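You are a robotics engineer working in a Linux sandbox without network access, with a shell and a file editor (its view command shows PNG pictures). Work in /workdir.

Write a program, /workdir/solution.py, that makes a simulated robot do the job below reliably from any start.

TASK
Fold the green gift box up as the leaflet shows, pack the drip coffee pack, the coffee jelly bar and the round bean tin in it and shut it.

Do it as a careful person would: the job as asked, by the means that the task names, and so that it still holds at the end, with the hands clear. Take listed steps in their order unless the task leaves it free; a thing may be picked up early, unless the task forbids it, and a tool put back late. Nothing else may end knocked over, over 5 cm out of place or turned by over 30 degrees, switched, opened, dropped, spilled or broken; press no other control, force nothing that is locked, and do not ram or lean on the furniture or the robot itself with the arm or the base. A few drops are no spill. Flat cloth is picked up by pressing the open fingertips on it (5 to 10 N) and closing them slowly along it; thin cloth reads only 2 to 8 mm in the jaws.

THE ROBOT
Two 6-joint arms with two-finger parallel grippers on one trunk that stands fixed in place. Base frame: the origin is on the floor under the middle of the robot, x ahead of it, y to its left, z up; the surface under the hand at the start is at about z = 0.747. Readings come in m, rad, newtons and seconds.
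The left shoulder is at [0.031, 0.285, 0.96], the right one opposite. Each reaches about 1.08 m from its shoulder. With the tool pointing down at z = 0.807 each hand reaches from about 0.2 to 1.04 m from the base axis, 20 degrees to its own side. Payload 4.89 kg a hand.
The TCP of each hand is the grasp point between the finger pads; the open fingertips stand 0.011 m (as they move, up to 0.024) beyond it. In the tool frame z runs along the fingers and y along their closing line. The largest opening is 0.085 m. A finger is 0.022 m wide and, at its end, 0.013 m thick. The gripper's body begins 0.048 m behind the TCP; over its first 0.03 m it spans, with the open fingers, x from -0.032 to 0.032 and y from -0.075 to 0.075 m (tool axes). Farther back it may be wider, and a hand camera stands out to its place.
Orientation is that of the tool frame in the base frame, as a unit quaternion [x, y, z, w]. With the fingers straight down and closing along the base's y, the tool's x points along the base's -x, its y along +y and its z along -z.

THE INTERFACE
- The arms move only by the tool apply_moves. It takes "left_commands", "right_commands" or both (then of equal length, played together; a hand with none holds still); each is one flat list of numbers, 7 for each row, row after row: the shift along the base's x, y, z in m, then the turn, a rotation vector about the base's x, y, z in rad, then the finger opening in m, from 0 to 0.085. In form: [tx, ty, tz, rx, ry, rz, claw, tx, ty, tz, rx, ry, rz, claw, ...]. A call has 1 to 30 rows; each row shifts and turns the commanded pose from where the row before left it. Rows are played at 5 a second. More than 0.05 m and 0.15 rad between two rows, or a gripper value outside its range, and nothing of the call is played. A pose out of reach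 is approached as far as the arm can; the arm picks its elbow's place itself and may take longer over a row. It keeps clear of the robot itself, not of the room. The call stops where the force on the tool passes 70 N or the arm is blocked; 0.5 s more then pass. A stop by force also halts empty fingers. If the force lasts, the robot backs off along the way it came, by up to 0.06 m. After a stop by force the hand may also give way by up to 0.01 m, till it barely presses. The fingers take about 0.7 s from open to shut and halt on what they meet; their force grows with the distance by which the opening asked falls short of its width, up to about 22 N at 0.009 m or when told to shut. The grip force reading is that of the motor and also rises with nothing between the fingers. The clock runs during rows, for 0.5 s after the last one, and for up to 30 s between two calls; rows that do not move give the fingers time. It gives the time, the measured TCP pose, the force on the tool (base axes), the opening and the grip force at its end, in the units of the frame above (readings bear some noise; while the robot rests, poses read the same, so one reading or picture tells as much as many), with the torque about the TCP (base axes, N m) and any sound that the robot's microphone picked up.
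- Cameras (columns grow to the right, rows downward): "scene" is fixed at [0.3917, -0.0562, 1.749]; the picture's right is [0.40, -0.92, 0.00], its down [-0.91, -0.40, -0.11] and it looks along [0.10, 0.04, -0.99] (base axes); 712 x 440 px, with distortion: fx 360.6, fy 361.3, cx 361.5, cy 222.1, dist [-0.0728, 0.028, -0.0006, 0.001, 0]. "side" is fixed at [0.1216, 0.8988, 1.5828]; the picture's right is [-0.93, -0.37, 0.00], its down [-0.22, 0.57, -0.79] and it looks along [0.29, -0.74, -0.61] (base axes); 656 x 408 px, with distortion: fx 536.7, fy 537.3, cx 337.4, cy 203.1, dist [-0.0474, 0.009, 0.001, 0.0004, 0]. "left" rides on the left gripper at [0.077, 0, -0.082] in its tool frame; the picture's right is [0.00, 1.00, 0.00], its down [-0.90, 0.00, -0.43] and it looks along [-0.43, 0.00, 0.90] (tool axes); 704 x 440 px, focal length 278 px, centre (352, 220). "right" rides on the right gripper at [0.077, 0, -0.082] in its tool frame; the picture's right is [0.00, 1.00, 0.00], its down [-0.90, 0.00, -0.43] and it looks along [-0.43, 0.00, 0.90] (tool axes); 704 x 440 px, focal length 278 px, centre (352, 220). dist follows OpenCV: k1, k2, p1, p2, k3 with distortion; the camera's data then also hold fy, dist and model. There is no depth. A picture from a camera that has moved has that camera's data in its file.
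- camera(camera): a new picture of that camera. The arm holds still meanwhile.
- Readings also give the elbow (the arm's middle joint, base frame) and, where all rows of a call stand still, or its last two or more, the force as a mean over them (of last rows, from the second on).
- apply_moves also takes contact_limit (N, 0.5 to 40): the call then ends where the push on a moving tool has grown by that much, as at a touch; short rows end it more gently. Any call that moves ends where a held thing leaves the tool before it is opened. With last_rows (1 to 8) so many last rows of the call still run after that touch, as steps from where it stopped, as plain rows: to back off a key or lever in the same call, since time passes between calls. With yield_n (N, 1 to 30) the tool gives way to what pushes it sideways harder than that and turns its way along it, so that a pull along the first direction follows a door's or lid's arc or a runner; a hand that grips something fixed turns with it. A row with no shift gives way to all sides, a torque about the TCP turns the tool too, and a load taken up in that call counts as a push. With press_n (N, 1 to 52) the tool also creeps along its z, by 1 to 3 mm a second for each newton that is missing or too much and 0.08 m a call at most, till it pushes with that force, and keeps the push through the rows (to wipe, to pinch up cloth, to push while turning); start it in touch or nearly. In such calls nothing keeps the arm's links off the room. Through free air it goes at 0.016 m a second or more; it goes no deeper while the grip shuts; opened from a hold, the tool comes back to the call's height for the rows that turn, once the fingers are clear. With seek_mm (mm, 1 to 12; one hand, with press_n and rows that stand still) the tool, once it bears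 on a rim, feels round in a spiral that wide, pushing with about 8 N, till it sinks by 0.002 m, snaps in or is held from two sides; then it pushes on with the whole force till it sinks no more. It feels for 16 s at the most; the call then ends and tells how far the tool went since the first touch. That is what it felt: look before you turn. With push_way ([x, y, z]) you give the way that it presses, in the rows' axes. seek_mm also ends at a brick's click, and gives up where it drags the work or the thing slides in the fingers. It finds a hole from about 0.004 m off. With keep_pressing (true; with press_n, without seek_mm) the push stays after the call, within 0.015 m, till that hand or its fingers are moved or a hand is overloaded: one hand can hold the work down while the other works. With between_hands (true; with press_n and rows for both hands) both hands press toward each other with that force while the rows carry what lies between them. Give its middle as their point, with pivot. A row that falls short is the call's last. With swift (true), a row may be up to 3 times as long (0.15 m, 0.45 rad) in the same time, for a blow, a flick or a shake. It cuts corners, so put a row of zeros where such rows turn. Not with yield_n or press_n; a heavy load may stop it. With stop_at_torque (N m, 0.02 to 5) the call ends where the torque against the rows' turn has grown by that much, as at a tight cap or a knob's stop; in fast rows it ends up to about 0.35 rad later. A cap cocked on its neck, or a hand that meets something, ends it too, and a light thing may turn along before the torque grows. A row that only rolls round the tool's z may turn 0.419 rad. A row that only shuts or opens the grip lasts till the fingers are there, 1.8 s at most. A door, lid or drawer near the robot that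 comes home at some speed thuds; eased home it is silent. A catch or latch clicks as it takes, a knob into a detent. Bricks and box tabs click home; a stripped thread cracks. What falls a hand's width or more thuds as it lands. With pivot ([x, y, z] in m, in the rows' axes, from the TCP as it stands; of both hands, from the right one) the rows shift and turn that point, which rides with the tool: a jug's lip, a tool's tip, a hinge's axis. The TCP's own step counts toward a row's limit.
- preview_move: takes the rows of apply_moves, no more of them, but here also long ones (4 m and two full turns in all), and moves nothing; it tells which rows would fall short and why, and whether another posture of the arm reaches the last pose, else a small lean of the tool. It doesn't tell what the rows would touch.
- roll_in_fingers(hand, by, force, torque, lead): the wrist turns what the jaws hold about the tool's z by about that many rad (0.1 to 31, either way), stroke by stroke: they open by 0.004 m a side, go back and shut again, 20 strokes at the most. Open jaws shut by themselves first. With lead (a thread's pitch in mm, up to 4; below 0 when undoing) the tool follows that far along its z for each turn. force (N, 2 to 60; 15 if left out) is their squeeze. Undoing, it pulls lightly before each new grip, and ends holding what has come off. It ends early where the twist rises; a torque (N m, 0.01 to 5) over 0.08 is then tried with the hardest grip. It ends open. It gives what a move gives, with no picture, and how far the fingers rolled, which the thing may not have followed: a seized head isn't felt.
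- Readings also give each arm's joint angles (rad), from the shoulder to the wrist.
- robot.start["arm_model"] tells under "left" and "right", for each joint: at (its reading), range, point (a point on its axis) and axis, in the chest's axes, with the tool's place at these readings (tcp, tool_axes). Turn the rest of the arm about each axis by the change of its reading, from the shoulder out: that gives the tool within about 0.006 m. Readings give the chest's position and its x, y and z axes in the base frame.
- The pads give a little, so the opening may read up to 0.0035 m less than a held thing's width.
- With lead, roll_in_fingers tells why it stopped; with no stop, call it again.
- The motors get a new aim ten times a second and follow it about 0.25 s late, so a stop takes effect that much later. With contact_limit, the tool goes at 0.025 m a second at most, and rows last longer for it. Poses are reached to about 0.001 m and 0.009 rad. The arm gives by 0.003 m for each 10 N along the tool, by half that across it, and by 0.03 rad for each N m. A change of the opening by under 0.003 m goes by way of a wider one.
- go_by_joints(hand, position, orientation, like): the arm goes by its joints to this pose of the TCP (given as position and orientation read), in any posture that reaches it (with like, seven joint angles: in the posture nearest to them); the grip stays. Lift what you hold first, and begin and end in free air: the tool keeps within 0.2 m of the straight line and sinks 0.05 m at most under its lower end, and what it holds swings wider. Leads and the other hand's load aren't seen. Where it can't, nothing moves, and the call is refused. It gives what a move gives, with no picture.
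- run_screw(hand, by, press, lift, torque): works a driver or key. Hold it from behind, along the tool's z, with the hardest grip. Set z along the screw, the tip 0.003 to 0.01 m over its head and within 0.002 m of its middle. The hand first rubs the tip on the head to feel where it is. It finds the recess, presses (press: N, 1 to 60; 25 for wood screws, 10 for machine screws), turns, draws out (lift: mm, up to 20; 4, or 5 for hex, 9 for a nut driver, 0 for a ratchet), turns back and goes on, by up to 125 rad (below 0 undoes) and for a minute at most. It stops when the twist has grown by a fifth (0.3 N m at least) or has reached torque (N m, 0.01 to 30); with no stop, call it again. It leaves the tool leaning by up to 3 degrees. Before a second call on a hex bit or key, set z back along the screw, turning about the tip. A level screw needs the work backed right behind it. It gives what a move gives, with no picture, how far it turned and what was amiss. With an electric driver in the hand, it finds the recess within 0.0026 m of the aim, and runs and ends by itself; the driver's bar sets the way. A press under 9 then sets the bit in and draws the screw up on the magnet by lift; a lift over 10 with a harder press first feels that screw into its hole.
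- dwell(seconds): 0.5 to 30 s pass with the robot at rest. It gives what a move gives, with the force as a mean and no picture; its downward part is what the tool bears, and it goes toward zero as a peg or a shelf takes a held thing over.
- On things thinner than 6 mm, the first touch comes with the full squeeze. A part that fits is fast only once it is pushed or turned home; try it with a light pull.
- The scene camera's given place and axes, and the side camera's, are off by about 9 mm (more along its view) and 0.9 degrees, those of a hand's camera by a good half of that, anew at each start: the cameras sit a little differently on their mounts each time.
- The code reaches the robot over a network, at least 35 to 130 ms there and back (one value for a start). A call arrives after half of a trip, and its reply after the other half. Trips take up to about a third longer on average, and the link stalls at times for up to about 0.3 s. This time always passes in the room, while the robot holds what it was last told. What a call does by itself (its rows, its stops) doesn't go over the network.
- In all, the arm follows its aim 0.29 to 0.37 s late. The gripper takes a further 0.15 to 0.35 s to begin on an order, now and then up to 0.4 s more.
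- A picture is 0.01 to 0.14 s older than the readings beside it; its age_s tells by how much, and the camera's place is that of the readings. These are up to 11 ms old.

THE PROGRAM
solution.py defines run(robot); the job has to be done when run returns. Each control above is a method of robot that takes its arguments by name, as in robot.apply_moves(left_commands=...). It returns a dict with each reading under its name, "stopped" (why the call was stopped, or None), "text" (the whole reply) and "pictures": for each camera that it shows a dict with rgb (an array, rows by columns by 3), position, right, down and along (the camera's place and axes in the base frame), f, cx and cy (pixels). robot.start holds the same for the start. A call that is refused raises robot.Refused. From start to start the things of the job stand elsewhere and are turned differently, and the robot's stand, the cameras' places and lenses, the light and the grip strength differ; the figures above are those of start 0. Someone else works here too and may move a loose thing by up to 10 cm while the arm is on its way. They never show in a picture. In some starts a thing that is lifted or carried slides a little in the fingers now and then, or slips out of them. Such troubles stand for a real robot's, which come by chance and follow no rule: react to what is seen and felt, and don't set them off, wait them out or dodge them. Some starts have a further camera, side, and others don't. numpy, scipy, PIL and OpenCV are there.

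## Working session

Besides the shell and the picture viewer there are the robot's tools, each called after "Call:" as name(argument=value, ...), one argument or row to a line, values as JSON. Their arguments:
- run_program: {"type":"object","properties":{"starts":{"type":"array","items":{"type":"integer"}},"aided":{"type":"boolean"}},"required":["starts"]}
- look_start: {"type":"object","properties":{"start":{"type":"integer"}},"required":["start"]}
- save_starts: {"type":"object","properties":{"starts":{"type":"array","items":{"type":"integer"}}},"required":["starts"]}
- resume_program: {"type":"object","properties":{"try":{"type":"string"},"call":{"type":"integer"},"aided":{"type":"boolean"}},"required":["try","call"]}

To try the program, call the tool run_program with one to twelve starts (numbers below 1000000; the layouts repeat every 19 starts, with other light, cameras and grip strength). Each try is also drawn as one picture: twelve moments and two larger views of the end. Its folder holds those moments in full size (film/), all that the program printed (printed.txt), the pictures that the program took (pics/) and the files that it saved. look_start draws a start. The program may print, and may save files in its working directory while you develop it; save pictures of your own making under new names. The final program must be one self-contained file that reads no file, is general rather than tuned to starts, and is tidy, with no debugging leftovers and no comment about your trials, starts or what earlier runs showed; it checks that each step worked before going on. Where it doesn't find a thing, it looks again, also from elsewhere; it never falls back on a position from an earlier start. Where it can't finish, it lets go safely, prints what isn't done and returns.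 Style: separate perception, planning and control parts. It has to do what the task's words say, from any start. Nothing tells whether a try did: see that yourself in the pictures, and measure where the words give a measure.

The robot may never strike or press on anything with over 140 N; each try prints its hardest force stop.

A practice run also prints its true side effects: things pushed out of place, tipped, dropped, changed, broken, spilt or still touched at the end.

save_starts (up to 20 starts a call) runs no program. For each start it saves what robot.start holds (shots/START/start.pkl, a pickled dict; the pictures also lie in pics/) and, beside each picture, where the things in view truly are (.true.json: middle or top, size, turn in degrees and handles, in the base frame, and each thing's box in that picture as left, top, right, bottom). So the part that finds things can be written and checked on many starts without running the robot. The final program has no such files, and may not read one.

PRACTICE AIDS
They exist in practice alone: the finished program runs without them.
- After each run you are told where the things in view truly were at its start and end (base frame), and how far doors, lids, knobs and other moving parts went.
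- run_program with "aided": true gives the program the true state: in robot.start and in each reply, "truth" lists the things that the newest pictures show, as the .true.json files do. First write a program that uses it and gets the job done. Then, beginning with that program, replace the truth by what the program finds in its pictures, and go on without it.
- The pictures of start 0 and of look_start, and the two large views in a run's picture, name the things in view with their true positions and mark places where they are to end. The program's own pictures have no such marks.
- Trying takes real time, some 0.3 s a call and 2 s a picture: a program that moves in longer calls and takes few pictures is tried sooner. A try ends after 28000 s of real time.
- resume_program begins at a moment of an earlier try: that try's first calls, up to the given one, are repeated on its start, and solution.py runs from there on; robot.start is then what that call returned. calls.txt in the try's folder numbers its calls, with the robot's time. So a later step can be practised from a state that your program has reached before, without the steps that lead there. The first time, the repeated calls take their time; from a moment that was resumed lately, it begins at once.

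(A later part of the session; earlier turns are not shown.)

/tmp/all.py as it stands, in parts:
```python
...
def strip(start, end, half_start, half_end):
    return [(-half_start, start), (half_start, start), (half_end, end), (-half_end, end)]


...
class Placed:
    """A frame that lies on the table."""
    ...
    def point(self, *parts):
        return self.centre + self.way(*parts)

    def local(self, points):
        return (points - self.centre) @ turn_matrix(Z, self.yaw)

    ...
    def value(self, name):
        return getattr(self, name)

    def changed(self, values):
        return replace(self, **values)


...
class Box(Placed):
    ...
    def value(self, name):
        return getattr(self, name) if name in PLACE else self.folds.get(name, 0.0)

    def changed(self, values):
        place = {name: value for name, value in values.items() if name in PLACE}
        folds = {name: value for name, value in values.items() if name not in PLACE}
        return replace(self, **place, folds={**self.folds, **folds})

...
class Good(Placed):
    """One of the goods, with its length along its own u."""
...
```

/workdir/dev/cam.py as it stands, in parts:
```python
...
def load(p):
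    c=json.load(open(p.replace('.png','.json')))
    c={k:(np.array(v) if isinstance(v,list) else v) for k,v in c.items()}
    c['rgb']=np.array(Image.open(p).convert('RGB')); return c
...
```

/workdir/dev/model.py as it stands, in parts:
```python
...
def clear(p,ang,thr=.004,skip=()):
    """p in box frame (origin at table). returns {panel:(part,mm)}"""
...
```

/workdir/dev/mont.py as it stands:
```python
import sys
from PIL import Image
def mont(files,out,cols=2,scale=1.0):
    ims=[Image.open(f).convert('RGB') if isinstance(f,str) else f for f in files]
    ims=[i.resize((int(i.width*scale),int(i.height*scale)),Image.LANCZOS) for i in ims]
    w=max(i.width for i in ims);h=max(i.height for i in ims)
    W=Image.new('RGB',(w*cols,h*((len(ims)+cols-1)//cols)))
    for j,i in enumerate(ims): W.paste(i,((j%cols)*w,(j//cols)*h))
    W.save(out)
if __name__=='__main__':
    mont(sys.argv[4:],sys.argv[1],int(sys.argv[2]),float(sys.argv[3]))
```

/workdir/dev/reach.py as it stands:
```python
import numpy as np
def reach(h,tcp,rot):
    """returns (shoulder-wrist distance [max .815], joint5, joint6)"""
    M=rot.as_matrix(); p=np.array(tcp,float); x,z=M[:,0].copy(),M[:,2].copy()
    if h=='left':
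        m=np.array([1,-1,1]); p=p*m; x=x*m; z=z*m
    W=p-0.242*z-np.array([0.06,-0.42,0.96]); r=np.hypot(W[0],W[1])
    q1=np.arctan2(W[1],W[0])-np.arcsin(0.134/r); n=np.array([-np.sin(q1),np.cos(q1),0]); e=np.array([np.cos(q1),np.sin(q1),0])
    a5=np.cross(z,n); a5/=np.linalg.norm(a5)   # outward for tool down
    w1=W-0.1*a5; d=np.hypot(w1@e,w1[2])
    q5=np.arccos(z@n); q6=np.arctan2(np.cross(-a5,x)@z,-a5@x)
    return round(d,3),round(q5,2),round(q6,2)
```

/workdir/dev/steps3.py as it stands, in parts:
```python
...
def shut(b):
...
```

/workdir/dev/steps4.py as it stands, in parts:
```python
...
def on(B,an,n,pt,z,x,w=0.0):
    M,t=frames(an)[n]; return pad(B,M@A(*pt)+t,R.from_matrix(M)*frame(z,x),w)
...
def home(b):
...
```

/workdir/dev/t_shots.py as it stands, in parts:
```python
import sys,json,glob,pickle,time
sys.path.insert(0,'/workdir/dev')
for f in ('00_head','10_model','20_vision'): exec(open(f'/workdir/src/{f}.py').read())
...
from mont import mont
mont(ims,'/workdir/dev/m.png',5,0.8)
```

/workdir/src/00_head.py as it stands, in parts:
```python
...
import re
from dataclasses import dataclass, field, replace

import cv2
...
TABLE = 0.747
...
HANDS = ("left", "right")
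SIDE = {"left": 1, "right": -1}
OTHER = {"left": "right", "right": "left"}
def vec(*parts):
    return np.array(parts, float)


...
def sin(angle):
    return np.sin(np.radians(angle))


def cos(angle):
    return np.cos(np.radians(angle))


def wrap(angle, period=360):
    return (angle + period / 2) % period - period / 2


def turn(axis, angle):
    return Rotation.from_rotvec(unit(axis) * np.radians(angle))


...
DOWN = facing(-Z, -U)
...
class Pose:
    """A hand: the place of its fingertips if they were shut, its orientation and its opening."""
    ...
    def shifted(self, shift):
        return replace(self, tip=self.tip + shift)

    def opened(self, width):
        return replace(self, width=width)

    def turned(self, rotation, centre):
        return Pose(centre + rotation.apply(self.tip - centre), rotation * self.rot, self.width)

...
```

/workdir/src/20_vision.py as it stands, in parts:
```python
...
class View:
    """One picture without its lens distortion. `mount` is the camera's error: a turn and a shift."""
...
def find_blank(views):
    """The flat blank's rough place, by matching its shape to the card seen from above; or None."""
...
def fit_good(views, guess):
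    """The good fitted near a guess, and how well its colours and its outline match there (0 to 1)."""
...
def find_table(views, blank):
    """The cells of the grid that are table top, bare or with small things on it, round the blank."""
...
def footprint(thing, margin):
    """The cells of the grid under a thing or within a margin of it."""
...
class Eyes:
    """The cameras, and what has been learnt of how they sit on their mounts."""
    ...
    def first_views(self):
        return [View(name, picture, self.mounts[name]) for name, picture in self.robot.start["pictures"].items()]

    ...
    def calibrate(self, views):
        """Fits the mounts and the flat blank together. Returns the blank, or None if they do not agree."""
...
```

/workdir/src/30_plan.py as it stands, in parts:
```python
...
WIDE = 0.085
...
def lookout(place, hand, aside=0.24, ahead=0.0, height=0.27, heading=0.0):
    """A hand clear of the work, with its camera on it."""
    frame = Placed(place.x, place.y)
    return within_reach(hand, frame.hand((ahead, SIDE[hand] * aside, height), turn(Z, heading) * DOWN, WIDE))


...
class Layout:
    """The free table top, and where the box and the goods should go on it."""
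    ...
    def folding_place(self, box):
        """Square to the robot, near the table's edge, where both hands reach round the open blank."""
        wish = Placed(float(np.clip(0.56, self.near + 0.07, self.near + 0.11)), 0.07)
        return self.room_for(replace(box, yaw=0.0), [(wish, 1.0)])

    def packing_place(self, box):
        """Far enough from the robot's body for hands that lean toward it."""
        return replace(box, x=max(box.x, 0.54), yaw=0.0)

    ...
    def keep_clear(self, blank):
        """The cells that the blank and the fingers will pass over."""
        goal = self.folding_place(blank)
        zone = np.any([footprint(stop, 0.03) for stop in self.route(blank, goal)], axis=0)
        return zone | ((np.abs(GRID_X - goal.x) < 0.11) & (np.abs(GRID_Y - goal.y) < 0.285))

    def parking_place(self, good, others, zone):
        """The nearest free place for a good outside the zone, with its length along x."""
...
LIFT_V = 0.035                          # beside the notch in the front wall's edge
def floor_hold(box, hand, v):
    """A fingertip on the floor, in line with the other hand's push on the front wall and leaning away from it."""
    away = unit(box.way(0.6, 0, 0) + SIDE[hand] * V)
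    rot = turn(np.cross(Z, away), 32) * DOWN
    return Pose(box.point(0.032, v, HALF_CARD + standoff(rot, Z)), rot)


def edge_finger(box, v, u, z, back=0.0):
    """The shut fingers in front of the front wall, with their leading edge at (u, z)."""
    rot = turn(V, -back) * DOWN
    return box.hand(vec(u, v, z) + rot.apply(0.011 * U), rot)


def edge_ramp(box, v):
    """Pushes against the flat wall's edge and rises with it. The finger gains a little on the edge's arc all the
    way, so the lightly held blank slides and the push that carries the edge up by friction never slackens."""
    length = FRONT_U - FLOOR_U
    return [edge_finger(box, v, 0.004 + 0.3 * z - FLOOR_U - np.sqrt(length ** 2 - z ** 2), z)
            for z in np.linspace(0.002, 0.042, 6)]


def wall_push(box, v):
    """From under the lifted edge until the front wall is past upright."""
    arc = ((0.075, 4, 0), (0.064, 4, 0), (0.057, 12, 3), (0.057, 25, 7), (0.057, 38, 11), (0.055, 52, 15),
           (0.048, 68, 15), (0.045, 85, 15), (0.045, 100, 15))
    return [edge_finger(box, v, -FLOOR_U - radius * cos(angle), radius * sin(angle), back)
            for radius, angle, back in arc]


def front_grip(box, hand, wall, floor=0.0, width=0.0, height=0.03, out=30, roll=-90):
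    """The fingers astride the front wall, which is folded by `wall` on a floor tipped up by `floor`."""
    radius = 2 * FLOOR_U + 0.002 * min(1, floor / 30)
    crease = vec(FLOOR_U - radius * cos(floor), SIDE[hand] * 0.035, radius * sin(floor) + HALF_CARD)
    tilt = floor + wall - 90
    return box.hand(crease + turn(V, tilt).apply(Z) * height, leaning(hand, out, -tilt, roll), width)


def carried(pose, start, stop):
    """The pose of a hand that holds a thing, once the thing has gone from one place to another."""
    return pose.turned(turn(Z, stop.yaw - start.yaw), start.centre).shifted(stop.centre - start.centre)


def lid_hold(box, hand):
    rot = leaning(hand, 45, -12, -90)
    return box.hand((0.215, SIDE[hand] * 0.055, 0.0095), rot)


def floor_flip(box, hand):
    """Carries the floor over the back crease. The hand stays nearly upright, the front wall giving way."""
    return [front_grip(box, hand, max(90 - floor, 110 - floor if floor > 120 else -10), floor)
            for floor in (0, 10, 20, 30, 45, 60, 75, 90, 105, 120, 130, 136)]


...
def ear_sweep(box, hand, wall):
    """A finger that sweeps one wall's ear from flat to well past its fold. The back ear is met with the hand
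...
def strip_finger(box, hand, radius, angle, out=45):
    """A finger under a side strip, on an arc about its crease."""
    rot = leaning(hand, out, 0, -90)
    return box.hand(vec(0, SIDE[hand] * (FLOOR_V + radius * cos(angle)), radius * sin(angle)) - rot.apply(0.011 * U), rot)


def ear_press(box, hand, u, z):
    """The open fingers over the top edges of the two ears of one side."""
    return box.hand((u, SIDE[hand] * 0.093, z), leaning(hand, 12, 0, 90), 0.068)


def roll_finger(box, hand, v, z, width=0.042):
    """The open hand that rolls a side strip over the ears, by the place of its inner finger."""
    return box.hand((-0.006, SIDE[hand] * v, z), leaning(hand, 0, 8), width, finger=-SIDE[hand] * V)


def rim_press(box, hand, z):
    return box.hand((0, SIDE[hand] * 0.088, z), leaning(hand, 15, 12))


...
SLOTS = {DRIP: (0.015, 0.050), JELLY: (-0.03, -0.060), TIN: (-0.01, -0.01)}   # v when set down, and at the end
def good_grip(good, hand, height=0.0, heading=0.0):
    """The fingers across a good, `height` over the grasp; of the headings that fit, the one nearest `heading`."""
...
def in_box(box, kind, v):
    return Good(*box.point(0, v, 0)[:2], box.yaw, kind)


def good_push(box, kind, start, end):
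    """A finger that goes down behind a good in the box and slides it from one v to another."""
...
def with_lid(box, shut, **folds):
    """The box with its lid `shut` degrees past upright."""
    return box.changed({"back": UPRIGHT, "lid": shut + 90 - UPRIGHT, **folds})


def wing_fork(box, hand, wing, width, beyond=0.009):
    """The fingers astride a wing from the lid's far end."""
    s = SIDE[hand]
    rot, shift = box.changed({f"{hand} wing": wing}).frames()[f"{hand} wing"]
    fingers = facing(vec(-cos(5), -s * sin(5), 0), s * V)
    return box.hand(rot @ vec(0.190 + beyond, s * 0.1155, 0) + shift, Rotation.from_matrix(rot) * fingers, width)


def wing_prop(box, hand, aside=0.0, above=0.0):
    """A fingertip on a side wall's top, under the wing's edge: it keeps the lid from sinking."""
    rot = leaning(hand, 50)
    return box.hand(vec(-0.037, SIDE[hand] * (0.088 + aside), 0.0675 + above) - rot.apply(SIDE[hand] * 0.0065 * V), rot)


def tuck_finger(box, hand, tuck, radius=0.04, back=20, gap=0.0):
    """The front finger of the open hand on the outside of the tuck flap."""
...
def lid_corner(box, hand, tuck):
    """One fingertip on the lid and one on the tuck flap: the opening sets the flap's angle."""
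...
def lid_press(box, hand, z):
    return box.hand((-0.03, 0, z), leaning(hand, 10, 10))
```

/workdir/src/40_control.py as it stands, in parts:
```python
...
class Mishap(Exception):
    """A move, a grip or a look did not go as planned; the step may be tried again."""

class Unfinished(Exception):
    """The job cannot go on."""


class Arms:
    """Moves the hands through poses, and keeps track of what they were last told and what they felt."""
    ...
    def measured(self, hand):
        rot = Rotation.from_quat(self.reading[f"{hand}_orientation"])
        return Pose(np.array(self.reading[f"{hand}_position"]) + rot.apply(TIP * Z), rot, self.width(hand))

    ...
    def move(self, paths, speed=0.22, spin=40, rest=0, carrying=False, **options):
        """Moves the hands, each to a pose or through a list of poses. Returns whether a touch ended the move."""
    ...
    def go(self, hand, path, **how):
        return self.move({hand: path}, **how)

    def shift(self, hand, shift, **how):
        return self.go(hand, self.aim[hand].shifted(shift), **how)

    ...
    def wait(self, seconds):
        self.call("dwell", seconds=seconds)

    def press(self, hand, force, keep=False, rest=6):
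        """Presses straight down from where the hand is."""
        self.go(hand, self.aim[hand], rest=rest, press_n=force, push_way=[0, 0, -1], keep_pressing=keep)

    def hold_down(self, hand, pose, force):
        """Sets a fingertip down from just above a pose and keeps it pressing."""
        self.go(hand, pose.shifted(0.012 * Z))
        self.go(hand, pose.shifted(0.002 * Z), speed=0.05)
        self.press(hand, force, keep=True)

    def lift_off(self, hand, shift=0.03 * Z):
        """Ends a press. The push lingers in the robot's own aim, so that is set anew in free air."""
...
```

```bash
cd /workdir/src
python3 - <<'E'
p='30_plan.py'; s=open(p).read()
s=s.replace('''max(90 - floor, 110 - floor if floor > 120 else -10), floor)''','''90 - floor + np.clip(floor - 100, 0, 20), floor)''')
open(p,'w').write(s)
E
cat > 50_job.py <<'E'
# ======================================================================================
# The job
# ======================================================================================

PINCHED = 0.0008                        # an opening over this has card between the fingers
LID_PARTS = ("back", "lid", "tuck", "left wing", "right wing")


def strip_parts(hand):
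    return tuple(f"{hand} {part}" for part in ("outer", "bridge", "inner"))


def distance(one, other):
    return float(np.hypot(one.x - other.x, one.y - other.y))


def check(condition, trouble):
    if not condition:
        raise Mishap(trouble)


class Job:
    """The steps of the job. Each checks its own result and raises Mishap if it is not there."""

    def __init__(self, robot):
        self.arms, self.eyes = Arms(robot), Eyes(robot)
        self.box = self.layout = None
        self.holder = None              # the hand that pinches the front wall
        self.carrying = None            # the hand that carries a good

    def steps(self):
        """What each step is to do, its action, and the folds that it may change."""
        ears = {hand: (f"{hand} front ear", f"{hand} back ear", "back") for hand in HANDS}
        return [
            ("find the blank", self.survey, ()),
            ("move the goods out of the way", self.clear_table, ()),
            ("raise the front wall", self.raise_front, ("front",)),
            ("slide the blank into place", self.place_blank, ("front",)),
            ("fold the front and back walls", self.fold_walls, ("front", "back")),
            *[(f"fold the {hand} ears in", partial(self.fold_ears, hand), ears[hand]) for hand in ("right", "left")],
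            *[(f"raise the {hand} wall", partial(self.raise_side, hand), strip_parts(hand)) for hand in HANDS],
            *[(f"roll the {hand} wall over", partial(self.roll_side, hand), strip_parts(hand)) for hand in HANDS],
            ("slide the box into place", self.place_box, ()),
            *[(f"pack the {kind.name}", partial(self.pack, kind), ()) for kind in GOODS],
            ("shut the lid", self.shut_lid, LID_PARTS),
        ]

    def attempt(self, action, folds, tries=4):
        for _ in range(tries):
            try:
                return action()
            except Mishap as mishap:
                print(f"Trying again: {mishap}.")
                self.withdraw()
                if self.layout is not None:
                    self.look(*folds)
        raise Mishap("it failed at every try")

    # ---- Looking, and getting about

    def park(self, *hands):
        self.arms.move({hand: lookout(self.box, hand) for hand in hands or HANDS})

    def free_hands(self):
        return [hand for hand in HANDS if self.arms.aim[hand].tip[2] > TABLE + 0.22 and hand != self.carrying]

    def expect(self, folds):
        self.box = self.box.changed(folds)

    def look(self, *unsure):
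        """Finds the box anew; if the pictures do not settle it, from other places too."""
        views = []
        for elsewhere in (None, (0.16, -0.05, 0.33), (0.3, 0.05, 0.36)):
            if elsewhere and self.free_hands():
                self.arms.move({hand: lookout(self.box, hand, *elsewhere) for hand in self.free_hands()})
            views = self.eyes.views() + views[:3]
            for far in (False, True):
                box, agreement, doubt = fit_box(views, self.box, unsure, far)
                if agreement > 0.7 and doubt < 0.002:
                    self.box = box
                    return
        raise Mishap("the box was not seen as it should be")

    def close_in(self, plan):
        """Takes the hands to the poses that `plan` gives for the box, and follows the box if it has been moved."""
        for _ in range(4):
            known = self.box
            self.arms.move(plan(known))
            self.look()
            if distance(known, self.box) < 0.005 and abs(known.yaw - self.box.yaw) < 3:
                self.box = known
                return
            self.arms.move({hand: self.arms.aim[hand].shifted(0.08 * Z) for hand in plan(known)})
        raise Mishap("the box does not stay where it is")

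    def withdraw(self):
        """Lets go of everything, a carried good down on the table, and takes both hands up and clear."""
        arms = self.arms
        for hand in HANDS:
            if hand == self.carrying and arms.width(hand) > 0.01:
                arms.shift(hand, (TABLE - arms.aim[hand].tip[2]) * Z, contact_limit=4)
            if arms.aim[hand].tip[2] < TABLE + 0.22:
                if arms.width(hand) > PINCHED:
                    arms.grip(hand, min(WIDE, arms.width(hand) + 0.015))
                arms.lift_off(hand, arms.aim[hand].rot.apply(-0.06 * Z))
                arms.shift(hand, max(0, TABLE + 0.25 - arms.aim[hand].tip[2]) * Z)
        self.holder = self.carrying = None
        if self.box is not None:
            self.park()

    def hold_front(self, hand, wall, **style):
        """Pinches the front wall and brings it to an angle; `style` goes to front_grip."""
        arms = self.arms
        if self.holder != hand:
            self.let_front_go()
            angle, width = max(70, self.box.value("front")), 0.04 if self.box.value("front") > 70 else 0.06
            self.close_in(lambda box: {hand: [front_grip(box, hand, angle, 0, width, height, **style)
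                                              for height in (0.16, 0.1)]})
            arms.go(hand, front_grip(self.box, hand, angle, 0, width, **style), speed=0.1)
            arms.grip(hand, 0.0)
            self.holder = hand
        arms.go(hand, front_grip(self.box, hand, wall, **style), speed=0.1)
        self.check_hold()
        self.expect({"front": wall})
        self.look()

    def check_hold(self):
        check(self.arms.width(self.holder) > PINCHED, "the front wall is not between the fingers")

    def let_front_go(self):
        if self.holder is not None:
            hand, self.holder = self.holder, None
            self.arms.grip(hand, 0.04)
            self.arms.shift(hand, self.arms.aim[hand].rot.apply(-0.07 * Z))
            self.arms.shift(hand, 0.08 * Z)
            self.park(hand)

    # ---- The table

    def survey(self):
        """Finds the blank, and from views of it all round learns the cameras' errors and the free table."""
        blank = find_blank(self.eyes.first_views()) if self.box is None else None
        for place in (Placed(0.6, 0.0), Placed(0.45, 0.15), Placed(0.7, -0.1)):
            if blank is None:
                self.arms.move({hand: lookout(place, hand, 0.3, height=0.33) for hand in HANDS})
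                blank = find_blank(self.eyes.views())
        check(blank is not None, "the blank was not seen")
        self.box, middle, views = blank, Placed(*blank.point(0.05, 0, 0)[:2]), []
        for hand in HANDS:
            for heading in (65, -65):
                self.arms.move({hand: lookout(middle, hand, 0.03, 0, 0.24, heading * SIDE[hand]),
                                OTHER[hand]: lookout(middle, OTHER[hand], 0.33, -0.03, 0.3)}, spin=42)
                views += self.eyes.views(hand, *([OTHER[hand]] if heading > 0 else []))
        self.park()
        views += self.eyes.views(*self.eyes.mounts)
        blank = self.eyes.calibrate(views)
        check(blank is not None, "the views of the blank do not agree")
        self.box, self.layout = blank, Layout(find_table(views, blank), blank)

    def find(self, *kinds):
        """The goods of these kinds, sought from ever other places until all are seen."""
        found = {}
        for elsewhere in (None, (0.42, 0, 0.3), (0.3, 0.15, 0.3), (0.12, -0.1, 0.33)):
            if elsewhere:
                self.arms.move({hand: lookout(self.box, hand, *elsewhere) for hand in self.free_hands()})
            views = self.eyes.views()
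            found = {kind: found.get(kind) or find_good(views, kind, self.layout.table) for kind in kinds}
            if all(found.values()):
                return list(found.values())
        raise Mishap("not seen: " + ", ".join(kind.name for kind, good in found.items() if good is None))

    def pick(self, good):
        """Picks a good up after a last look from close by, and returns the hand that has it."""
        arms, kind = self.arms, good.kind
        hand, height = "left" if good.y > self.box.y else "right", 0.15
        for _ in range(6):
            arms.go(hand, good_grip(good, hand, height).opened(WIDE))
            around = np.hypot(GRID_X - good.x, GRID_Y - good.y) < 0.16
            known, good = good, find_good(self.eyes.views(hand), kind, around)
            check(good is not None, f"the {kind.name} is not where it was")
            if height < 0.1 and distance(known, good) < 0.005:
                break
            if height < 0.1:
                arms.shift(hand, 0.1 * Z)
            height = 0.05 if distance(known, good) < 0.03 and height > 0.1 else 0.15
        else:
            raise Mishap(f"the {kind.name} does not stay where it is")
        heading, width = arms.aim[hand].heading, kind.width + 0.02
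        arms.go(hand, good_grip(good, hand, 0.025, heading).opened(width), rest=1)
        touched = arms.go(hand, good_grip(good, hand, 0, heading).opened(width), contact_limit=6)
        check(not touched, f"the fingers met something beside the {kind.name}")
        arms.grip(hand, 0.0)
        self.carrying = hand
        self.carry(kind, [arms.aim[hand], good_grip(good, hand, 0.11, heading)])
        return hand

    def carry(self, kind, path):
        self.arms.go(self.carrying, path, speed=0.18, carrying=True)
        check(abs(self.arms.width(self.carrying) - kind.width) < 0.005, f"the {kind.name} is not in the fingers")

    def put_down(self, place, slack):
        """Lowers the carried good onto a place until it touches, opens by `slack` and rises."""
        arms, hand = self.arms, self.carrying
        self.carry(place.kind, [good_grip(place, hand, height) for height in (0.11, 0.025)])
        arms.go(hand, good_grip(place, hand, -0.001), contact_limit=4, carrying=True)
        self.carrying = None
        arms.grip(hand, place.kind.width + slack)
        arms.go(hand, good_grip(place, hand, 0.04).opened(place.kind.width + slack), speed=0.1)
        arms.go(hand, good_grip(place, hand, 0.12).opened(place.kind.width + slack))

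    def clear_table(self):
        """Parks the goods that lie where the blank or the fingers will pass."""
        for _ in range(6):
            goods, zone = self.find(*GOODS), self.layout.keep_clear(self.box)
            in_the_way = [good for good in goods if (footprint(good, 0.005) & zone).any()]
            if not in_the_way:
                return
            good = max(in_the_way, key=lambda good: distance(good, self.box))
            place = self.layout.parking_place(good, [other for other in goods if other is not good], zone)
            check(place is not None, f"there is no room for the {good.kind.name}")
            self.pick(good)
            self.put_down(place, 0.02)
            self.park()
            self.look()
        raise Mishap("the goods are still in the way")

    # ---- The front and the back wall

    def raise_front(self):
        """Lifts the flat wall by its edge, then pushes it up from below; the other hand holds the floor."""
        if self.box.value("front") > 40:
            return
        arms = self.arms
        hand = "left" if sin(self.box.yaw) < 0.1 else "right"
        other, v = OTHER[hand], LIFT_V * SIDE[hand] * (1 if cos(self.box.yaw) > 0 else -1)
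        self.close_in(lambda box: {hand: edge_finger(box, v, -0.135, 0.08),
                                   other: floor_hold(box, other, v).shifted(0.08 * Z)})
        arms.hold_down(other, floor_hold(self.box, other, v), 6)
        if self.box.value("front") < 13:
            arms.go(hand, edge_finger(self.box, v, -FRONT_U - 0.004, 0.012))
            arms.go(hand, [edge_finger(self.box, v, -FRONT_U + gain, -0.0015) for gain in (-0.004, 0.003)], speed=0.03)
            arms.go(hand, edge_ramp(self.box, v), speed=0.05)
            arms.wait(4)
            arms.go(hand, edge_finger(self.box, v, -0.135, 0.06))
            self.box = replace(self.box.changed({"front": 20}), **dict(zip("xy", self.box.point(0.015, 0, 0))))
            self.look("front")
            check(self.box.value("front") >= 13, "the front wall's edge did not come up")
        arms.go(hand, wall_push(self.box, v), speed=0.1)
        arms.wait(3)
        arms.shift(hand, self.box.way(-0.03, 0, 0.06))
        arms.lift_off(other)
        arms.move({side: arms.aim[side].shifted(0.1 * Z) for side in HANDS})
        self.park()
        self.expect({"front": 52})
        self.look("front")
        check(self.box.value("front") > 40, "the front wall did not stay up")

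    def place_blank(self):
        """Slides and turns the blank by its front wall to where both hands can work on it."""
        goal = self.layout.folding_place(self.box)
        route = self.layout.route(self.box, goal)
        hand = "left" if np.mean([stop.point(-FLOOR_U, 0, 0)[1] for stop in route]) > goal.y else "right"
        span = route[-1].yaw - route[0].yaw
        roll = min((-90, 90), key=lambda roll: abs(wrap(self.box.yaw - SIDE[hand] * roll) + span / 2))
        self.arms.go(OTHER[hand], lookout(goal, OTHER[hand], 0.33))
        self.hold_front(hand, 90, out=0, roll=roll)
        self.slide(self.layout.route(self.box, goal))
        self.expect({"front": 55})
        self.look("front")
        check(distance(self.box, goal) < 0.02 and abs(self.box.yaw) < 5, "the blank did not arrive")

    def slide(self, route):
        """Takes the box by its pinched front wall through these places, and lets go."""
        grip = self.arms.aim[self.holder]
        self.arms.go(self.holder, [carried(grip, self.box, stop) for stop in route], speed=0.08, spin=25)
        self.box = replace(self.box, x=route[-1].x, y=route[-1].y, yaw=wrap(route[-1].yaw))
        self.let_front_go()
        self.park()

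    def fold_walls(self):
        """Sets both creases by folding them far past upright and waiting, since the card springs back. The back
        crease is folded by carrying the floor over it while the lid is held flat."""
        arms, hand, other = self.arms, "right", "left"
        self.hold_front(hand, 90)
        if self.box.value("back") < 50:
            arms.go(other, lid_hold(self.box, other).shifted(0.13 * Z))
            arms.hold_down(other, lid_hold(self.box, other), 15)
            flip = floor_flip(self.box, hand)
            arms.go(hand, flip, speed=0.15)
            arms.wait(9)
            arms.go(hand, flip[:6:-1], speed=0.15)
            arms.lift_off(other)
            arms.shift(other, vec(0, 0.15, 0.12))
            self.park(other)
            arms.go(hand, flip[6::-1], speed=0.15)
            self.check_hold()
            self.expect({"back": 60})
            self.look("back")
        overfold = [front_grip(self.box, hand, wall) for wall in (90, 105, 120, 136.5)]
        arms.go(hand, overfold, speed=0.1)
        arms.wait(9)
        arms.go(hand, overfold[::-1], speed=0.1)
        self.let_front_go()
        self.expect({"front": 80})
        self.look("front", "back")
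        check(self.box.value("front") > 70 and self.box.value("back") > 48, "the walls did not stay up")

    # ---- The side walls

    def fold_ears(self, hand):
        arms, s = self.arms, SIDE[hand]
        self.hold_front(OTHER[hand], 80)
        ears = {wall: f"{hand} {wall} ear" for wall in ("front", "back")}
        arms.go(hand, self.box.hand((-0.05, s * 0.22, 0.2), DOWN))
        for wall, ear in ears.items():
            if self.box.value(ear) < 65:
                sweep, way = ear_sweep(self.box, hand, wall), self.box.way
                arms.go(hand, [sweep[0].shifted(way(0, s * 0.07, 0.09)), sweep[0].shifted(way(0, s * 0.045, 0.015)),
                               sweep[0]])
                arms.go(hand, sweep[1:], speed=0.1)
                arms.wait(7)
                arms.go(hand, [sweep[-2], sweep[-3], sweep[-3].shifted(way(0, s * 0.02, 0.005)),
                               sweep[-3].shifted(way(-0.02, s * 0.06, 0.07))])
                self.expect({ear: 80})
        arms.shift(hand, 0.08 * Z)
        self.park(hand)
        self.look(*ears.values(), "back")
        check(all(self.box.value(ear) >= 65 for ear in ears.values()), f"the {hand} ears did not stay in")

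    def raise_side(self, hand):
        """Tips the box a little to get a finger under the side strip, and folds that upright."""
        arms, other, s = self.arms, OTHER[hand], SIDE[hand]
        self.hold_front(other, 80)
        box, level = self.box, arms.aim[other]

        def arc(*stops):
            return [strip_finger(box, hand, *stop) for stop in stops]

        arms.go(hand, arc((0.2, 35), (0.16, 7)))
        arms.go(other, level.turned(turn(box.way(1, 0, 0), s * 8), box.point(0, -s * FLOOR_V, 0)), speed=0.1)
        arms.go(hand, arc((0.14, 8), (0.12, 10)), speed=0.1)
        arms.go(other, level, speed=0.1)
        arms.go(hand, arc((0.10, 14), (0.085, 20), (0.078, 28), (0.072, 42, 42), (0.055, 60, 40), (0.047, 75, 35),
                          (0.047, 91, 30)), speed=0.1)
        arms.wait(5)
        arms.go(hand, arc((0.047, 70, 35), (0.06, 45, 42), (0.14, 20, 42), (0.2, 35)))
        self.park(hand)
        self.expect({f"{hand} outer": 49})
        self.look(f"{hand} outer")
        check(self.box.value(f"{hand} outer") > 35, f"the {hand} wall did not stay up")

    def square_walls(self, hand):
        """With the front wall pinched upright, draws the back wall upright by its ear and keeps both ears down."""
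        arms, box = self.arms, self.box
        arms.go(hand, [box.hand((-0.02, SIDE[hand] * 0.17, 0.22), DOWN, 0.068),
                       *[ear_press(box, hand, u, z) for u, z in ((0, 0.2), (0.02, 0.1), (0.033, 0.078))]])
        arms.go(hand, ear_press(box, hand, 0.033, 0.069), speed=0.05)
        arms.press(hand, 4)
        for _ in range(3):
            arms.shift(hand, box.way(-0.012, 0, 0), speed=0.02, rest=3, press_n=5, push_way=[0, 0, -1])
        arms.press(hand, 12, keep=True, rest=8)
        self.expect({"back": 87})

    def roll_side(self, hand):
        """Rolls a side strip over the ears and presses its tabs home. The ears pass under it only while the front
        and the back wall stand upright, which the other hand sees to until one side is locked."""
        arms, other = self.arms, OTHER[hand]
        locked = self.box.value(f"{other} inner") > 70
        self.hold_front("left" if locked else hand, 89)
        if not locked:
            self.square_walls(other)
            self.let_front_go()
            self.look("back")
            check(self.box.value("back") > 80, "the back wall did not come upright")
        clicks, box = arms.clicks, self.box

        def path(*stops):
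            return [roll_finger(box, hand, *stop) for stop in stops]

        arms.go(hand, path((0.24, 0.14), (0.205, 0.085)))
        arms.go(hand, path((0.18, 0.085), (0.145, 0.105), (0.11, 0.115), (0.085, 0.112), (0.065, 0.098), (0.055, 0.08),
                           (0.055, 0.06)), speed=0.08)
        arms.go(hand, path((0.058, 0.045, 0.036), (0.064, 0.03, 0.029)), speed=0.05)
        for stop in path((0.072, 0.018, 0.02), (0.080, 0.014, 0.012), (0.084, 0.014, 0.008), (0.0865, 0.014, 0.003)):
            arms.go(hand, stop, speed=0.03, rest=3)
        check(arms.width(hand) < 0.011, f"the {hand} inner wall did not come flat")
        arms.go(hand, path((0.074, 0.014, 0.03)), rest=2)
        arms.go(hand, path((0.074, 0.09, 0.03), (0.09, 0.11, 0.03)))
        arms.go(hand, rim_press(box, hand, 0.09), rest=2)
        arms.go(hand, rim_press(box, hand, 0.072), speed=0.05)
        for force in (8, 16, 25):
            if force == 8 or arms.clicks < clicks + 2:
                arms.press(hand, force)
        arms.lift_off(hand)
        if not locked:
            arms.lift_off(other, 0.05 * Z)
            arms.shift(other, box.way(-0.03, SIDE[other] * 0.03, 0.06))
        self.let_front_go()
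        self.park()
        self.expect({**dict.fromkeys(strip_parts(hand), 90), f"{hand} front ear": 90, f"{hand} back ear": 90})
        self.look(*strip_parts(hand), "back")
        check(arms.clicks >= clicks + 2, f"the {hand} tabs did not click home")

    def place_box(self):
        goal = self.layout.packing_place(self.box)
        if distance(self.box, goal) > 0.02 or abs(self.box.yaw) > 10:
            self.hold_front("left", 89)
            self.slide([goal])
            self.look()

    # ---- Packing and shutting

    def pack(self, kind):
        """Sets a good down where the fingers have room, and slides it to its end of the box."""
        arms, (start, end) = self.arms, SLOTS[kind]
        hand = self.pick(*self.find(kind))
        self.carry(kind, good_grip(in_box(self.box, kind, SIDE[hand] * 0.22), hand, 0.11).shifted(-0.02 * U))
        self.look()
        self.put_down(in_box(self.box, kind, start), 0.005)
        if start != end:
            down, push, *away = good_push(self.box, kind, start, end)[1:]
            arms.go(hand, good_push(self.box, kind, start, end)[:2], speed=0.1)
            arms.go(hand, [push, *away], speed=0.05)
        arms.go(hand, self.box.hand((0, 0, 0.13), DOWN, WIDE), rest=2)
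        good, quality = fit_good(self.eyes.views(hand), in_box(self.box, kind, end))
        self.park()
        self.look()
        check(quality > 0.3 and distance(good, in_box(self.box, kind, end)) < 0.012, f"the {kind.name} is not in its place")

    def shut_lid(self):
        self.fold_wings()
        self.fold_tuck()
        self.close_lid()

    def fold_wings(self):
        """Folds both wings in and leads them between the side walls, where they stay; a finger then props the lid."""
        arms = self.arms
        self.close_in(lambda box: {hand: [box.hand((0, SIDE[hand] * 0.2, 0.25), DOWN, 0.04),
                                          wing_fork(box, hand, box.value(f"{hand} wing"), 0.04, 0.06)] for hand in HANDS})
        box = self.box

        def both(stops, **how):
            arms.move({hand: [wing_fork(state, hand, box.value(f"{hand} wing") if wing is None else wing, width)
                              for state, wing, width in stops] for hand in HANDS}, **how)

        def leave(hand, shut):
            def fork(beyond, aside):
                return wing_fork(with_lid(box, shut), hand, 93, 0.03, beyond).shifted(box.way(0, SIDE[hand] * aside, 0))

            arms.go(hand, fork(0.009, 0.001), rest=2)
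            arms.go(hand, fork(0.009, 0.008), speed=0.05)
            arms.go(hand, [fork(0.049, 0.008), fork(0.064, 0.09)], speed=0.12)

        both([(box, None, 0.04)], speed=0.1)
        both([(box, None, 0.005)], rest=3)
        start = max(box.value(f"{hand} wing") for hand in HANDS)
        both([(box, wing, 0.005) for wing in (20, 40, 60, 80, 100, 94) if wing > start], speed=0.1, spin=34)
        both([(box, 94, 0.0)], rest=3)
        check(all(arms.width(hand) > PINCHED for hand in HANDS), "a wing is not between the fingers")
        start = box.value("back") + box.value("lid") - 90
        both([(with_lid(box, shut), 93, 0.0) for shut in (10, 20, 30, 40, 50, 59) if shut > start], speed=0.08)
        arms.wait(8)
        both([(with_lid(box, shut), 93, 0.0) for shut in (48, 38, 29)], speed=0.08)
        leave("left", 29)
        self.box = with_lid(box, 29, **{"left wing": 87, "right wing": 93})
        self.look()
        arms.go("left", [wing_prop(self.box, "left", 0.07, 0.03), wing_prop(self.box, "left", 0.025, 0.004)])
        arms.go("left", wing_prop(self.box, "left", 0, 0.003), speed=0.05)
        arms.press("left", 10, keep=True)
        arms.go("right", wing_fork(with_lid(box, 35), "right", 93, 0.0), speed=0.05)
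        leave("right", 35)
        self.box = with_lid(self.box, 33, **{"right wing": 87})
        self.look("left wing", "right wing")
        check(all(self.box.value(f"{hand} wing") > 75 for hand in HANDS), "a wing is outside the walls")

    def fold_tuck(self):
        """Folds the tuck flap far enough to set its crease, while the lid rests on the propping finger."""
        arms, box, start = self.arms, with_lid(self.box, 38), self.box.value("tuck")
        arms.go("right", [tuck_finger(self.box, "right", start, gap=0.04).shifted(box.way(0, -0.13, 0.02)),
                          tuck_finger(self.box, "right", start, gap=0.03)])
        arms.go("right", [tuck_finger(self.box, "right", start),
                          *[tuck_finger(box, "right", tuck, back=25 if tuck > 100 else 20)
                            for tuck in (10, 30, 50, 70, 90, 110, 125, 135) if tuck > start]], speed=0.08)
        arms.wait(7)
        arms.go("right", [tuck_finger(box, "right", tuck, 0.037) for tuck in (115, 95)], speed=0.08)
        arms.shift("left", box.way(0, 0.006, 0.008), speed=0.05)
        arms.lift_off("left", box.way(-0.01, 0.08, 0.04))
        self.park("left")
        self.expect({"tuck": 100})
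        self.look()

    def close_lid(self):
        """Leads the tuck flap's edge in behind the front wall, and presses the lid down."""
        arms, hand, box = self.arms, "right", self.box
        arms.go(hand, [lid_corner(with_lid(box, shut), hand, tuck) for shut, tuck in (
            (40, 107), (46, 116), (52, 121), (58, 119), (64, 113), (68, 106))], speed=0.04, spin=15, rest=2)
        arms.grip(hand, 0.06)
        arms.shift(hand, 0.06 * Z)
        arms.go(hand, lid_press(box, hand, 0.13), rest=2)
        arms.go(hand, lid_press(box, hand, 0.072), speed=0.05)
        arms.press(hand, 8, keep=True)
        arms.wait(8)
        arms.lift_off(hand)
        self.park()
        arms.wait(3)
        self.box = with_lid(box, 90, tuck=88)
        self.look("lid", "tuck", "left wing", "right wing")
        check(self.box.value("lid") > 84 and all(self.box.value(name) > 75 for name in LID_PARTS[2:]),
              "the lid is not shut with its flaps inside")


E
cat > 60_run.py <<'E'
def run(robot):
    job = Job(robot)
    steps = job.steps()
    for done, (what, action, folds) in enumerate(steps):
        try:
            job.attempt(action, folds)
        except Mishap as mishap:
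            with suppress(Mishap):
                job.withdraw()
            print(f"Could not {what}: {mishap}.")
            print("Not done: " + "; ".join(what for what, _, _ in steps[done:]) + ".")
            return
    print("The box is folded, packed and shut.")
E
python3 - <<'E'
p='00_head.py'; s=open(p).read()
s=s.replace('from dataclasses import dataclass, field, replace\n','from contextlib import suppress\nfrom dataclasses import dataclass, field, replace\nfrom functools import partial\n'); open(p,'w').write(s)
p='40_control.py'; s=open(p).read()
s=s.replace('''class Unfinished(Exception):
    """The job cannot go on."""


''',''); open(p,'w').write(s)
E
cat > ../dev/tail.py <<'E'
# ---------------------------------------------------------------- development tail
import builtins as _b, sys as _sys, pickle as _pk, os as _os, traceback as _tb, time as _time, json as _json
_log=open('log.txt','a')
def print(*a): _b.print('!!',*a,file=_log,flush=True)
def _w(*a): _b.print(*a,file=_log,flush=True)
_T={}; _N=[CFG.get('call',0)]; _last=['']
def _short(n):
    n=n.replace('green gift box','').strip()
    return {'':'floor','front wall':'front','back wall':'back','tuck flap':'tuck'}.get(n,n.replace('lid wing','wing').replace('outer wall','outer').replace('wall top','bridge').replace('inner wall','inner'))
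def _ab(n): return ''.join(w[0] for w in n.split()) if ' ' in n else n[:2]
def _note(r):
    for t in r.get('truth') or []: _T[_short(t['name'])]=t
def _truebox():
    if 'floor' not in _T: return None
    f=_T['floor']; yaw=f['yaw']+90
    for a,b in(('left outer','right outer'),):
        if a in _T and b in _T:
            d=np.array(_T[a]['pivot'])-_T[b]['pivot']; y=np.degrees(np.arctan2(-d[0],d[1]))
            if abs(wrap(y-yaw))<0.7: yaw=y
    return Box(f['centre'][0],f['centre'][1],wrap(yaw),{n:t['now'] for n,t in _T.items() if n in PANELS and 'now' in t})
def _where():
    f=_sys._getframe(2); out=[]
    while f:
        if isinstance(f.f_locals.get('self'),Job) and f.f_code.co_name not in('attempt','<lambda>'): out.append(f'{f.f_code.co_name}:{f.f_lineno}')
        f=f.f_back
    return '<'.join(out[:2])
_prev={}
class _Spy:
    def __init__(s,robot): s.r=robot; s.start=robot.start; s.Refused=robot.Refused; _note(robot.start)
    def __getattr__(s,name):
        def f(**k):
            _N[0]+=1; r=getattr(s.r,name)(**k); _note(r)
            if name=='camera':
                p=r['pictures'][k['camera']]; p['_n']=_N[0]; return r
            hs=[h for h in HANDS if h+'_commands' in k or k.get('hand')==h]
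            line=f"  {_N[0]} {r['t']:.0f}s {_where()} "+' '.join(f"{h[0].upper()}{np.round(r[h+'_force']).astype(int).tolist()}w{r[h+'_width']*1e3:.1f}".replace(' ','') for h in hs)
            b=_truebox()
            if b is not None:
                now={'x':round(b.x*1e3),'y':round(b.y*1e3),'yaw':round(b.yaw),'tilt':_T['floor'].get('tilt',0),**{_ab(n):round(a) for n,a in b.folds.items()}}
                for kd in GOODS:
                    if kd.name in _T: t=_T[kd.name]; now[kd.name.split()[-2][:3]]=(*[round(x*1e3) for x in t['centre'][:2]],round(t['centre'][2]*1e3-747),round(t['yaw']),t.get('tilt',0))
                ch={n:a for n,a in now.items() if n not in _prev or np.abs(np.subtract(a,_prev[n])).max()>=2}; _prev.update(ch)
                line+=' '+' '.join(f'{n}={a}'.replace(' ','') for n,a in ch.items())
            _w(line)
            for l in r['text'].split('\n'):
                if l.split(':')[0].split('_')[0] not in('t','left','right','chest position','chest axes','stops so far') and 'joints allow' not in l and 'as much as was asked' not in l and l!=_last[0]:
                    _w('   >>',l[:260])
                    if 'hardest' in l: _last[0]=l
            return r
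        return f
_fit=fit_box
def fit_box(views,box,unsure,far=False):
    t0=_time.time(); out=_fit(views,box,unsure,far); b=out[0]; t=_truebox()
    line=f"LOOK {_N[0]} {_where()} {'FAR ' if far else ''}ag{out[1]:.2f} d{out[2]*1e3:.1f} "
    if t is not None:
        e=t.local(b.centre)*1e3; line+=f"e({e[0]:.1f},{e[1]:.1f},{wrap(b.yaw-t.yaw):.1f}) "+' '.join(f"{_ab(n)}={b.value(n):.0f}/{a:.0f}" for n,a in t.folds.items() if n in unsure or abs(b.value(n)-a)>6)
    else: line+=f"({b.x*1e3:.0f},{b.y*1e3:.0f},{b.yaw:.1f}) "+' '.join(f"{_ab(n)}={b.value(n):.0f}" for n in unsure)
    _w(line)
    with open('looks.jsonl','a') as f: f.write(_json.dumps(dict(call=_N[0],where=_where(),pics=[(v._n,v.name,v.mount.tolist()) for v in views],prior=vars(box),unsure=unsure,far=far,got=vars(b),true=t and vars(t)),default=float)+'\n')
    return out
_vi=View.__init__
def _vinit(s,name,picture,mount): _vi(s,name,picture,mount); s._n=picture.get('_n',0)
View.__init__=_vinit
_fg=find_good
def find_good(views,kind,region):
    g=_fg(views,kind,region); t=_T.get(kind.name)
    line=f"GOOD {_N[0]} {kind.name.split()[-2]} "
    if g is None: line+='none'
    else: line+=f"({g.x*1e3:.0f},{g.y*1e3:.0f},{g.yaw:.0f}) q{fit_good(views,g)[1]:.2f}"+(f" e({(g.x-t['centre'][0])*1e3:.1f},{(g.y-t['centre'][1])*1e3:.1f},{0 if kind.is_round else wrap(g.yaw-t['yaw'],180):.0f})" if t else '')
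    _w(line); return g
_cal=Eyes.calibrate
def _calibrate(s,views):
    b=_cal(s,views); t=_truebox()
    _w('CAL',b and (round(b.x,4),round(b.y,4),round(b.yaw,2)),b and t and (np.round(t.local(b.centre)*1e3,1)[:2].tolist(),round(wrap(b.yaw-t.yaw),2)),[(v._n,v.name[0]) for v in views]); return b
Eyes.calibrate=_calibrate
def run(robot):
    job=Job(_Spy(robot)); first=0; t0=_time.time()
    if 'state' in CFG:
        st=_pk.load(open(CFG['state'],'rb')); first=st['step']; job.eyes.mounts=st['mounts']; job.holder=st['holder']; _T.update(st['truth'])
        job.box=Box(**st['box']); job.layout=Layout(st['table'],Placed(0,st['y0'])); job.arms.aim={h:Pose(t,Rotation.from_quat(q),w) for h,(t,q,w) in st['aim'].items()}; y0=st['y0']
    steps=job.steps()
    for i,(what,action,folds) in list(enumerate(steps))[first:CFG.get('stop',99)]:
        _w(f'== {i} {what} call {_N[0]} real {_time.time()-t0:.0f}s')
        if i:
            if i==1: y0=job.box.y
            _pk.dump(dict(step=i,call=_N[0],mounts=job.eyes.mounts,holder=job.holder,truth=_T,box=vars(job.box),table=job.layout.table,y0=y0,aim={h:(p.tip,p.rot.as_quat(),p.width) for h,p in job.arms.aim.items()}),open(f'state{i}.pkl','wb'))
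        try: job.attempt(action,folds,CFG.get('tries',4))
        except Mishap as m:
            _w('!! FAILED',what,m); _b.print('FAILED',what)
            with suppress(Mishap): job.withdraw()
            return
        except Exception: _w('!! CRASH',_tb.format_exc()); _b.print('CRASH',what); return
    _w(f'== end call {_N[0]} real {_time.time()-t0:.0f}s'); _b.print('END')
E
cat > ../dev/build.sh <<'E'
#!/bin/bash
# build.sh final | build.sh "stop=3,tries=2" | build.sh "stop=9" RUN STEP
cd /workdir; cat src/*.py > solution.py
[ "$1" = final ] && exit 0
X=""
if [ -n "$2" ]; then f=$(ls -d /workdir/runs/$2*/ | head -1)state$3.pkl; c=$(python3 -c "import pickle;print(pickle.load(open('$f','rb'))['call'])"); X="state='$f',call=$c,"; echo "resume $(basename $(dirname $f)) call $c"; fi
printf "\n\nCFG=dict($X$1)\n" >> solution.py; cat dev/tail.py >> solution.py
python3 -m pyflakes solution.py 2>/dev/null | grep -v redefin | head
E
chmod +x ../dev/build.sh; cd ..; dev/build.sh "stop=5,tries=2"; python3 -m py_compile solution.py && echo ok
```

```text
ok
```

```bash
cd /workdir; cat > dev/dry.py <<'E'
import sys,json,glob,pickle
sys.path.insert(0,'/workdir/dev')
exec(''.join(open(f).read() for f in sorted(glob.glob('/workdir/src/*.py'))))
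from reach import reach
from PIL import Image
class Fake:
    Refused=KeyError
    def __init__(s,st): s.start=st; s.r={k:v for k,v in st.items() if k!='pictures'}; s.r['text']=''; s.worst={}; s.tag=''
    def apply_moves(s,**k):
        for h in HANDS:
            c=k.get(h+'_commands')
            if c is None: continue
            p=np.array(s.r[h+'_position']); q=Rotation.from_quat(s.r[h+'_orientation'])
            for row in np.reshape(c,(-1,7)):
                assert np.linalg.norm(row[:3])<=0.05 and np.linalg.norm(row[3:6])<=0.15 and 0<=row[6]<=0.085,(s.tag,row)
                p=p+row[:3]; q=Rotation.from_rotvec(row[3:6])*q; d,j5,j6=reach(h,p,q)
                w=s.worst.setdefault(s.tag,[0,0]); w[0]=max(w[0],d); w[1]=max(w[1],abs(j6))
            s.r[h+'_position']=p.tolist(); s.r[h+'_orientation']=q.as_quat().tolist(); s.r[h+'_width']=max(row[6],0.002)
        s.r['stopped']=None; return dict(s.r)
    def dwell(s,**k): return dict(s.r)
    def go_by_joints(s,**k): return dict(s.r)
check=lambda *a:None
Job.look=lambda s,*a:None
Eyes.views=lambda s,*a:[]
ims=[]; _fg=find_good
for n in map(int,sys.argv[1:]) if len(sys.argv)>1 else range(19):
    T={t['name']:t for f in glob.glob(f'/workdir/shots/{n}/pics/*.true.json') for t in json.load(open(f))['things']}
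    st=pickle.load(open(f'/workdir/shots/{n}/start.pkl','rb')); rb=Fake(st); job=Job(rb); views=job.eyes.first_views()
    t=T['green gift box']; blank=Box(*t['centre'][:2],wrap(t['yaw']+90)); G={k:Good(*T[k.name]['centre'][:2],T[k.name]['yaw'],k) for k in GOODS}; G0=dict(G)
    Eyes.calibrate=lambda s,v:blank; tab=globals().get('_ft',find_table); _ft=tab; table=tab(views,blank); find_table=lambda v,b:table
    find_good=lambda v,k,r:G[k]; fit_good=lambda v,g:(g,1)
    pd=globals().get('_pd',Job.put_down); _pd=pd
    def put(s,place,slack): G[place.kind]=place; pd(s,place,slack)
    Job.put_down=put
    for i,(what,action,folds) in enumerate(job.steps()):
        rb.tag=f'{i}'; action()
        if i==1:
            L=job.layout; goal=L.folding_place(blank); im=np.dstack([table*120]*3).astype(np.uint8); im[L.keep_clear(blank)]+=np.uint8([0,0,90]); im[footprint(blank,0)]=(0,120,0); im[footprint(goal,0)]|=np.uint8([0,128,0])
            for k in GOODS: im[footprint(G0[k],0)]=(255,160,0); im[footprint(G[k],0)]=(255,0,0)
            ims.append(Image.fromarray(im[::-1,::-1][20:210,20:300]))
    print(n,f'near {L.near:.2f} goal ({goal.x:.2f},{goal.y:.2f}) moved',[k.name[:4] for k in GOODS if k in G and False],{k:(round(w[0],3),round(w[1],2)) for k,w in rb.worst.items() if w[0]>0.805 or w[1]>2.7})
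from mont import mont
mont(ims,'/workdir/dev/m.png',5,1.0)
E
python3 dev/dry.py 2>&1 | sed 's/np.float64//g'
```

```text
0 near 0.31 goal (0.42,0.07) moved [] {}
1 near 0.50 goal (0.59,0.07) moved [] {}
2 near 0.45 goal (0.56,0.07) moved [] {}
3 near 0.51 goal (0.60,0.07) moved [] {}
4 near 0.44 goal (0.55,0.07) moved [] {}
5 near 0.55 goal (0.64,0.07) moved [] {'3': ((0.809), (1.9))}
6 near 0.55 goal (0.64,0.07) moved [] {}
7 near 0.55 goal (0.64,0.07) moved [] {}
8 near 0.49 goal (0.58,0.07) moved [] {}
9 near 0.55 goal (0.64,0.07) moved [] {}
10 near 0.55 goal (0.64,0.07) moved [] {}
11 near 0.40 goal (0.51,0.07) moved [] {}
12 near 0.50 goal (0.59,0.07) moved [] {}
13 near 0.54 goal (0.63,0.07) moved [] {}
14 near 0.54 goal (0.63,0.07) moved [] {}
15 near 0.41 goal (0.52,0.07) moved [] {}
16 near 0.45 goal (0.56,0.07) moved [] {}
17 near 0.46 goal (0.56,0.07) moved [] {}
18 near 0.40 goal (0.51,0.07) moved [] {}
```

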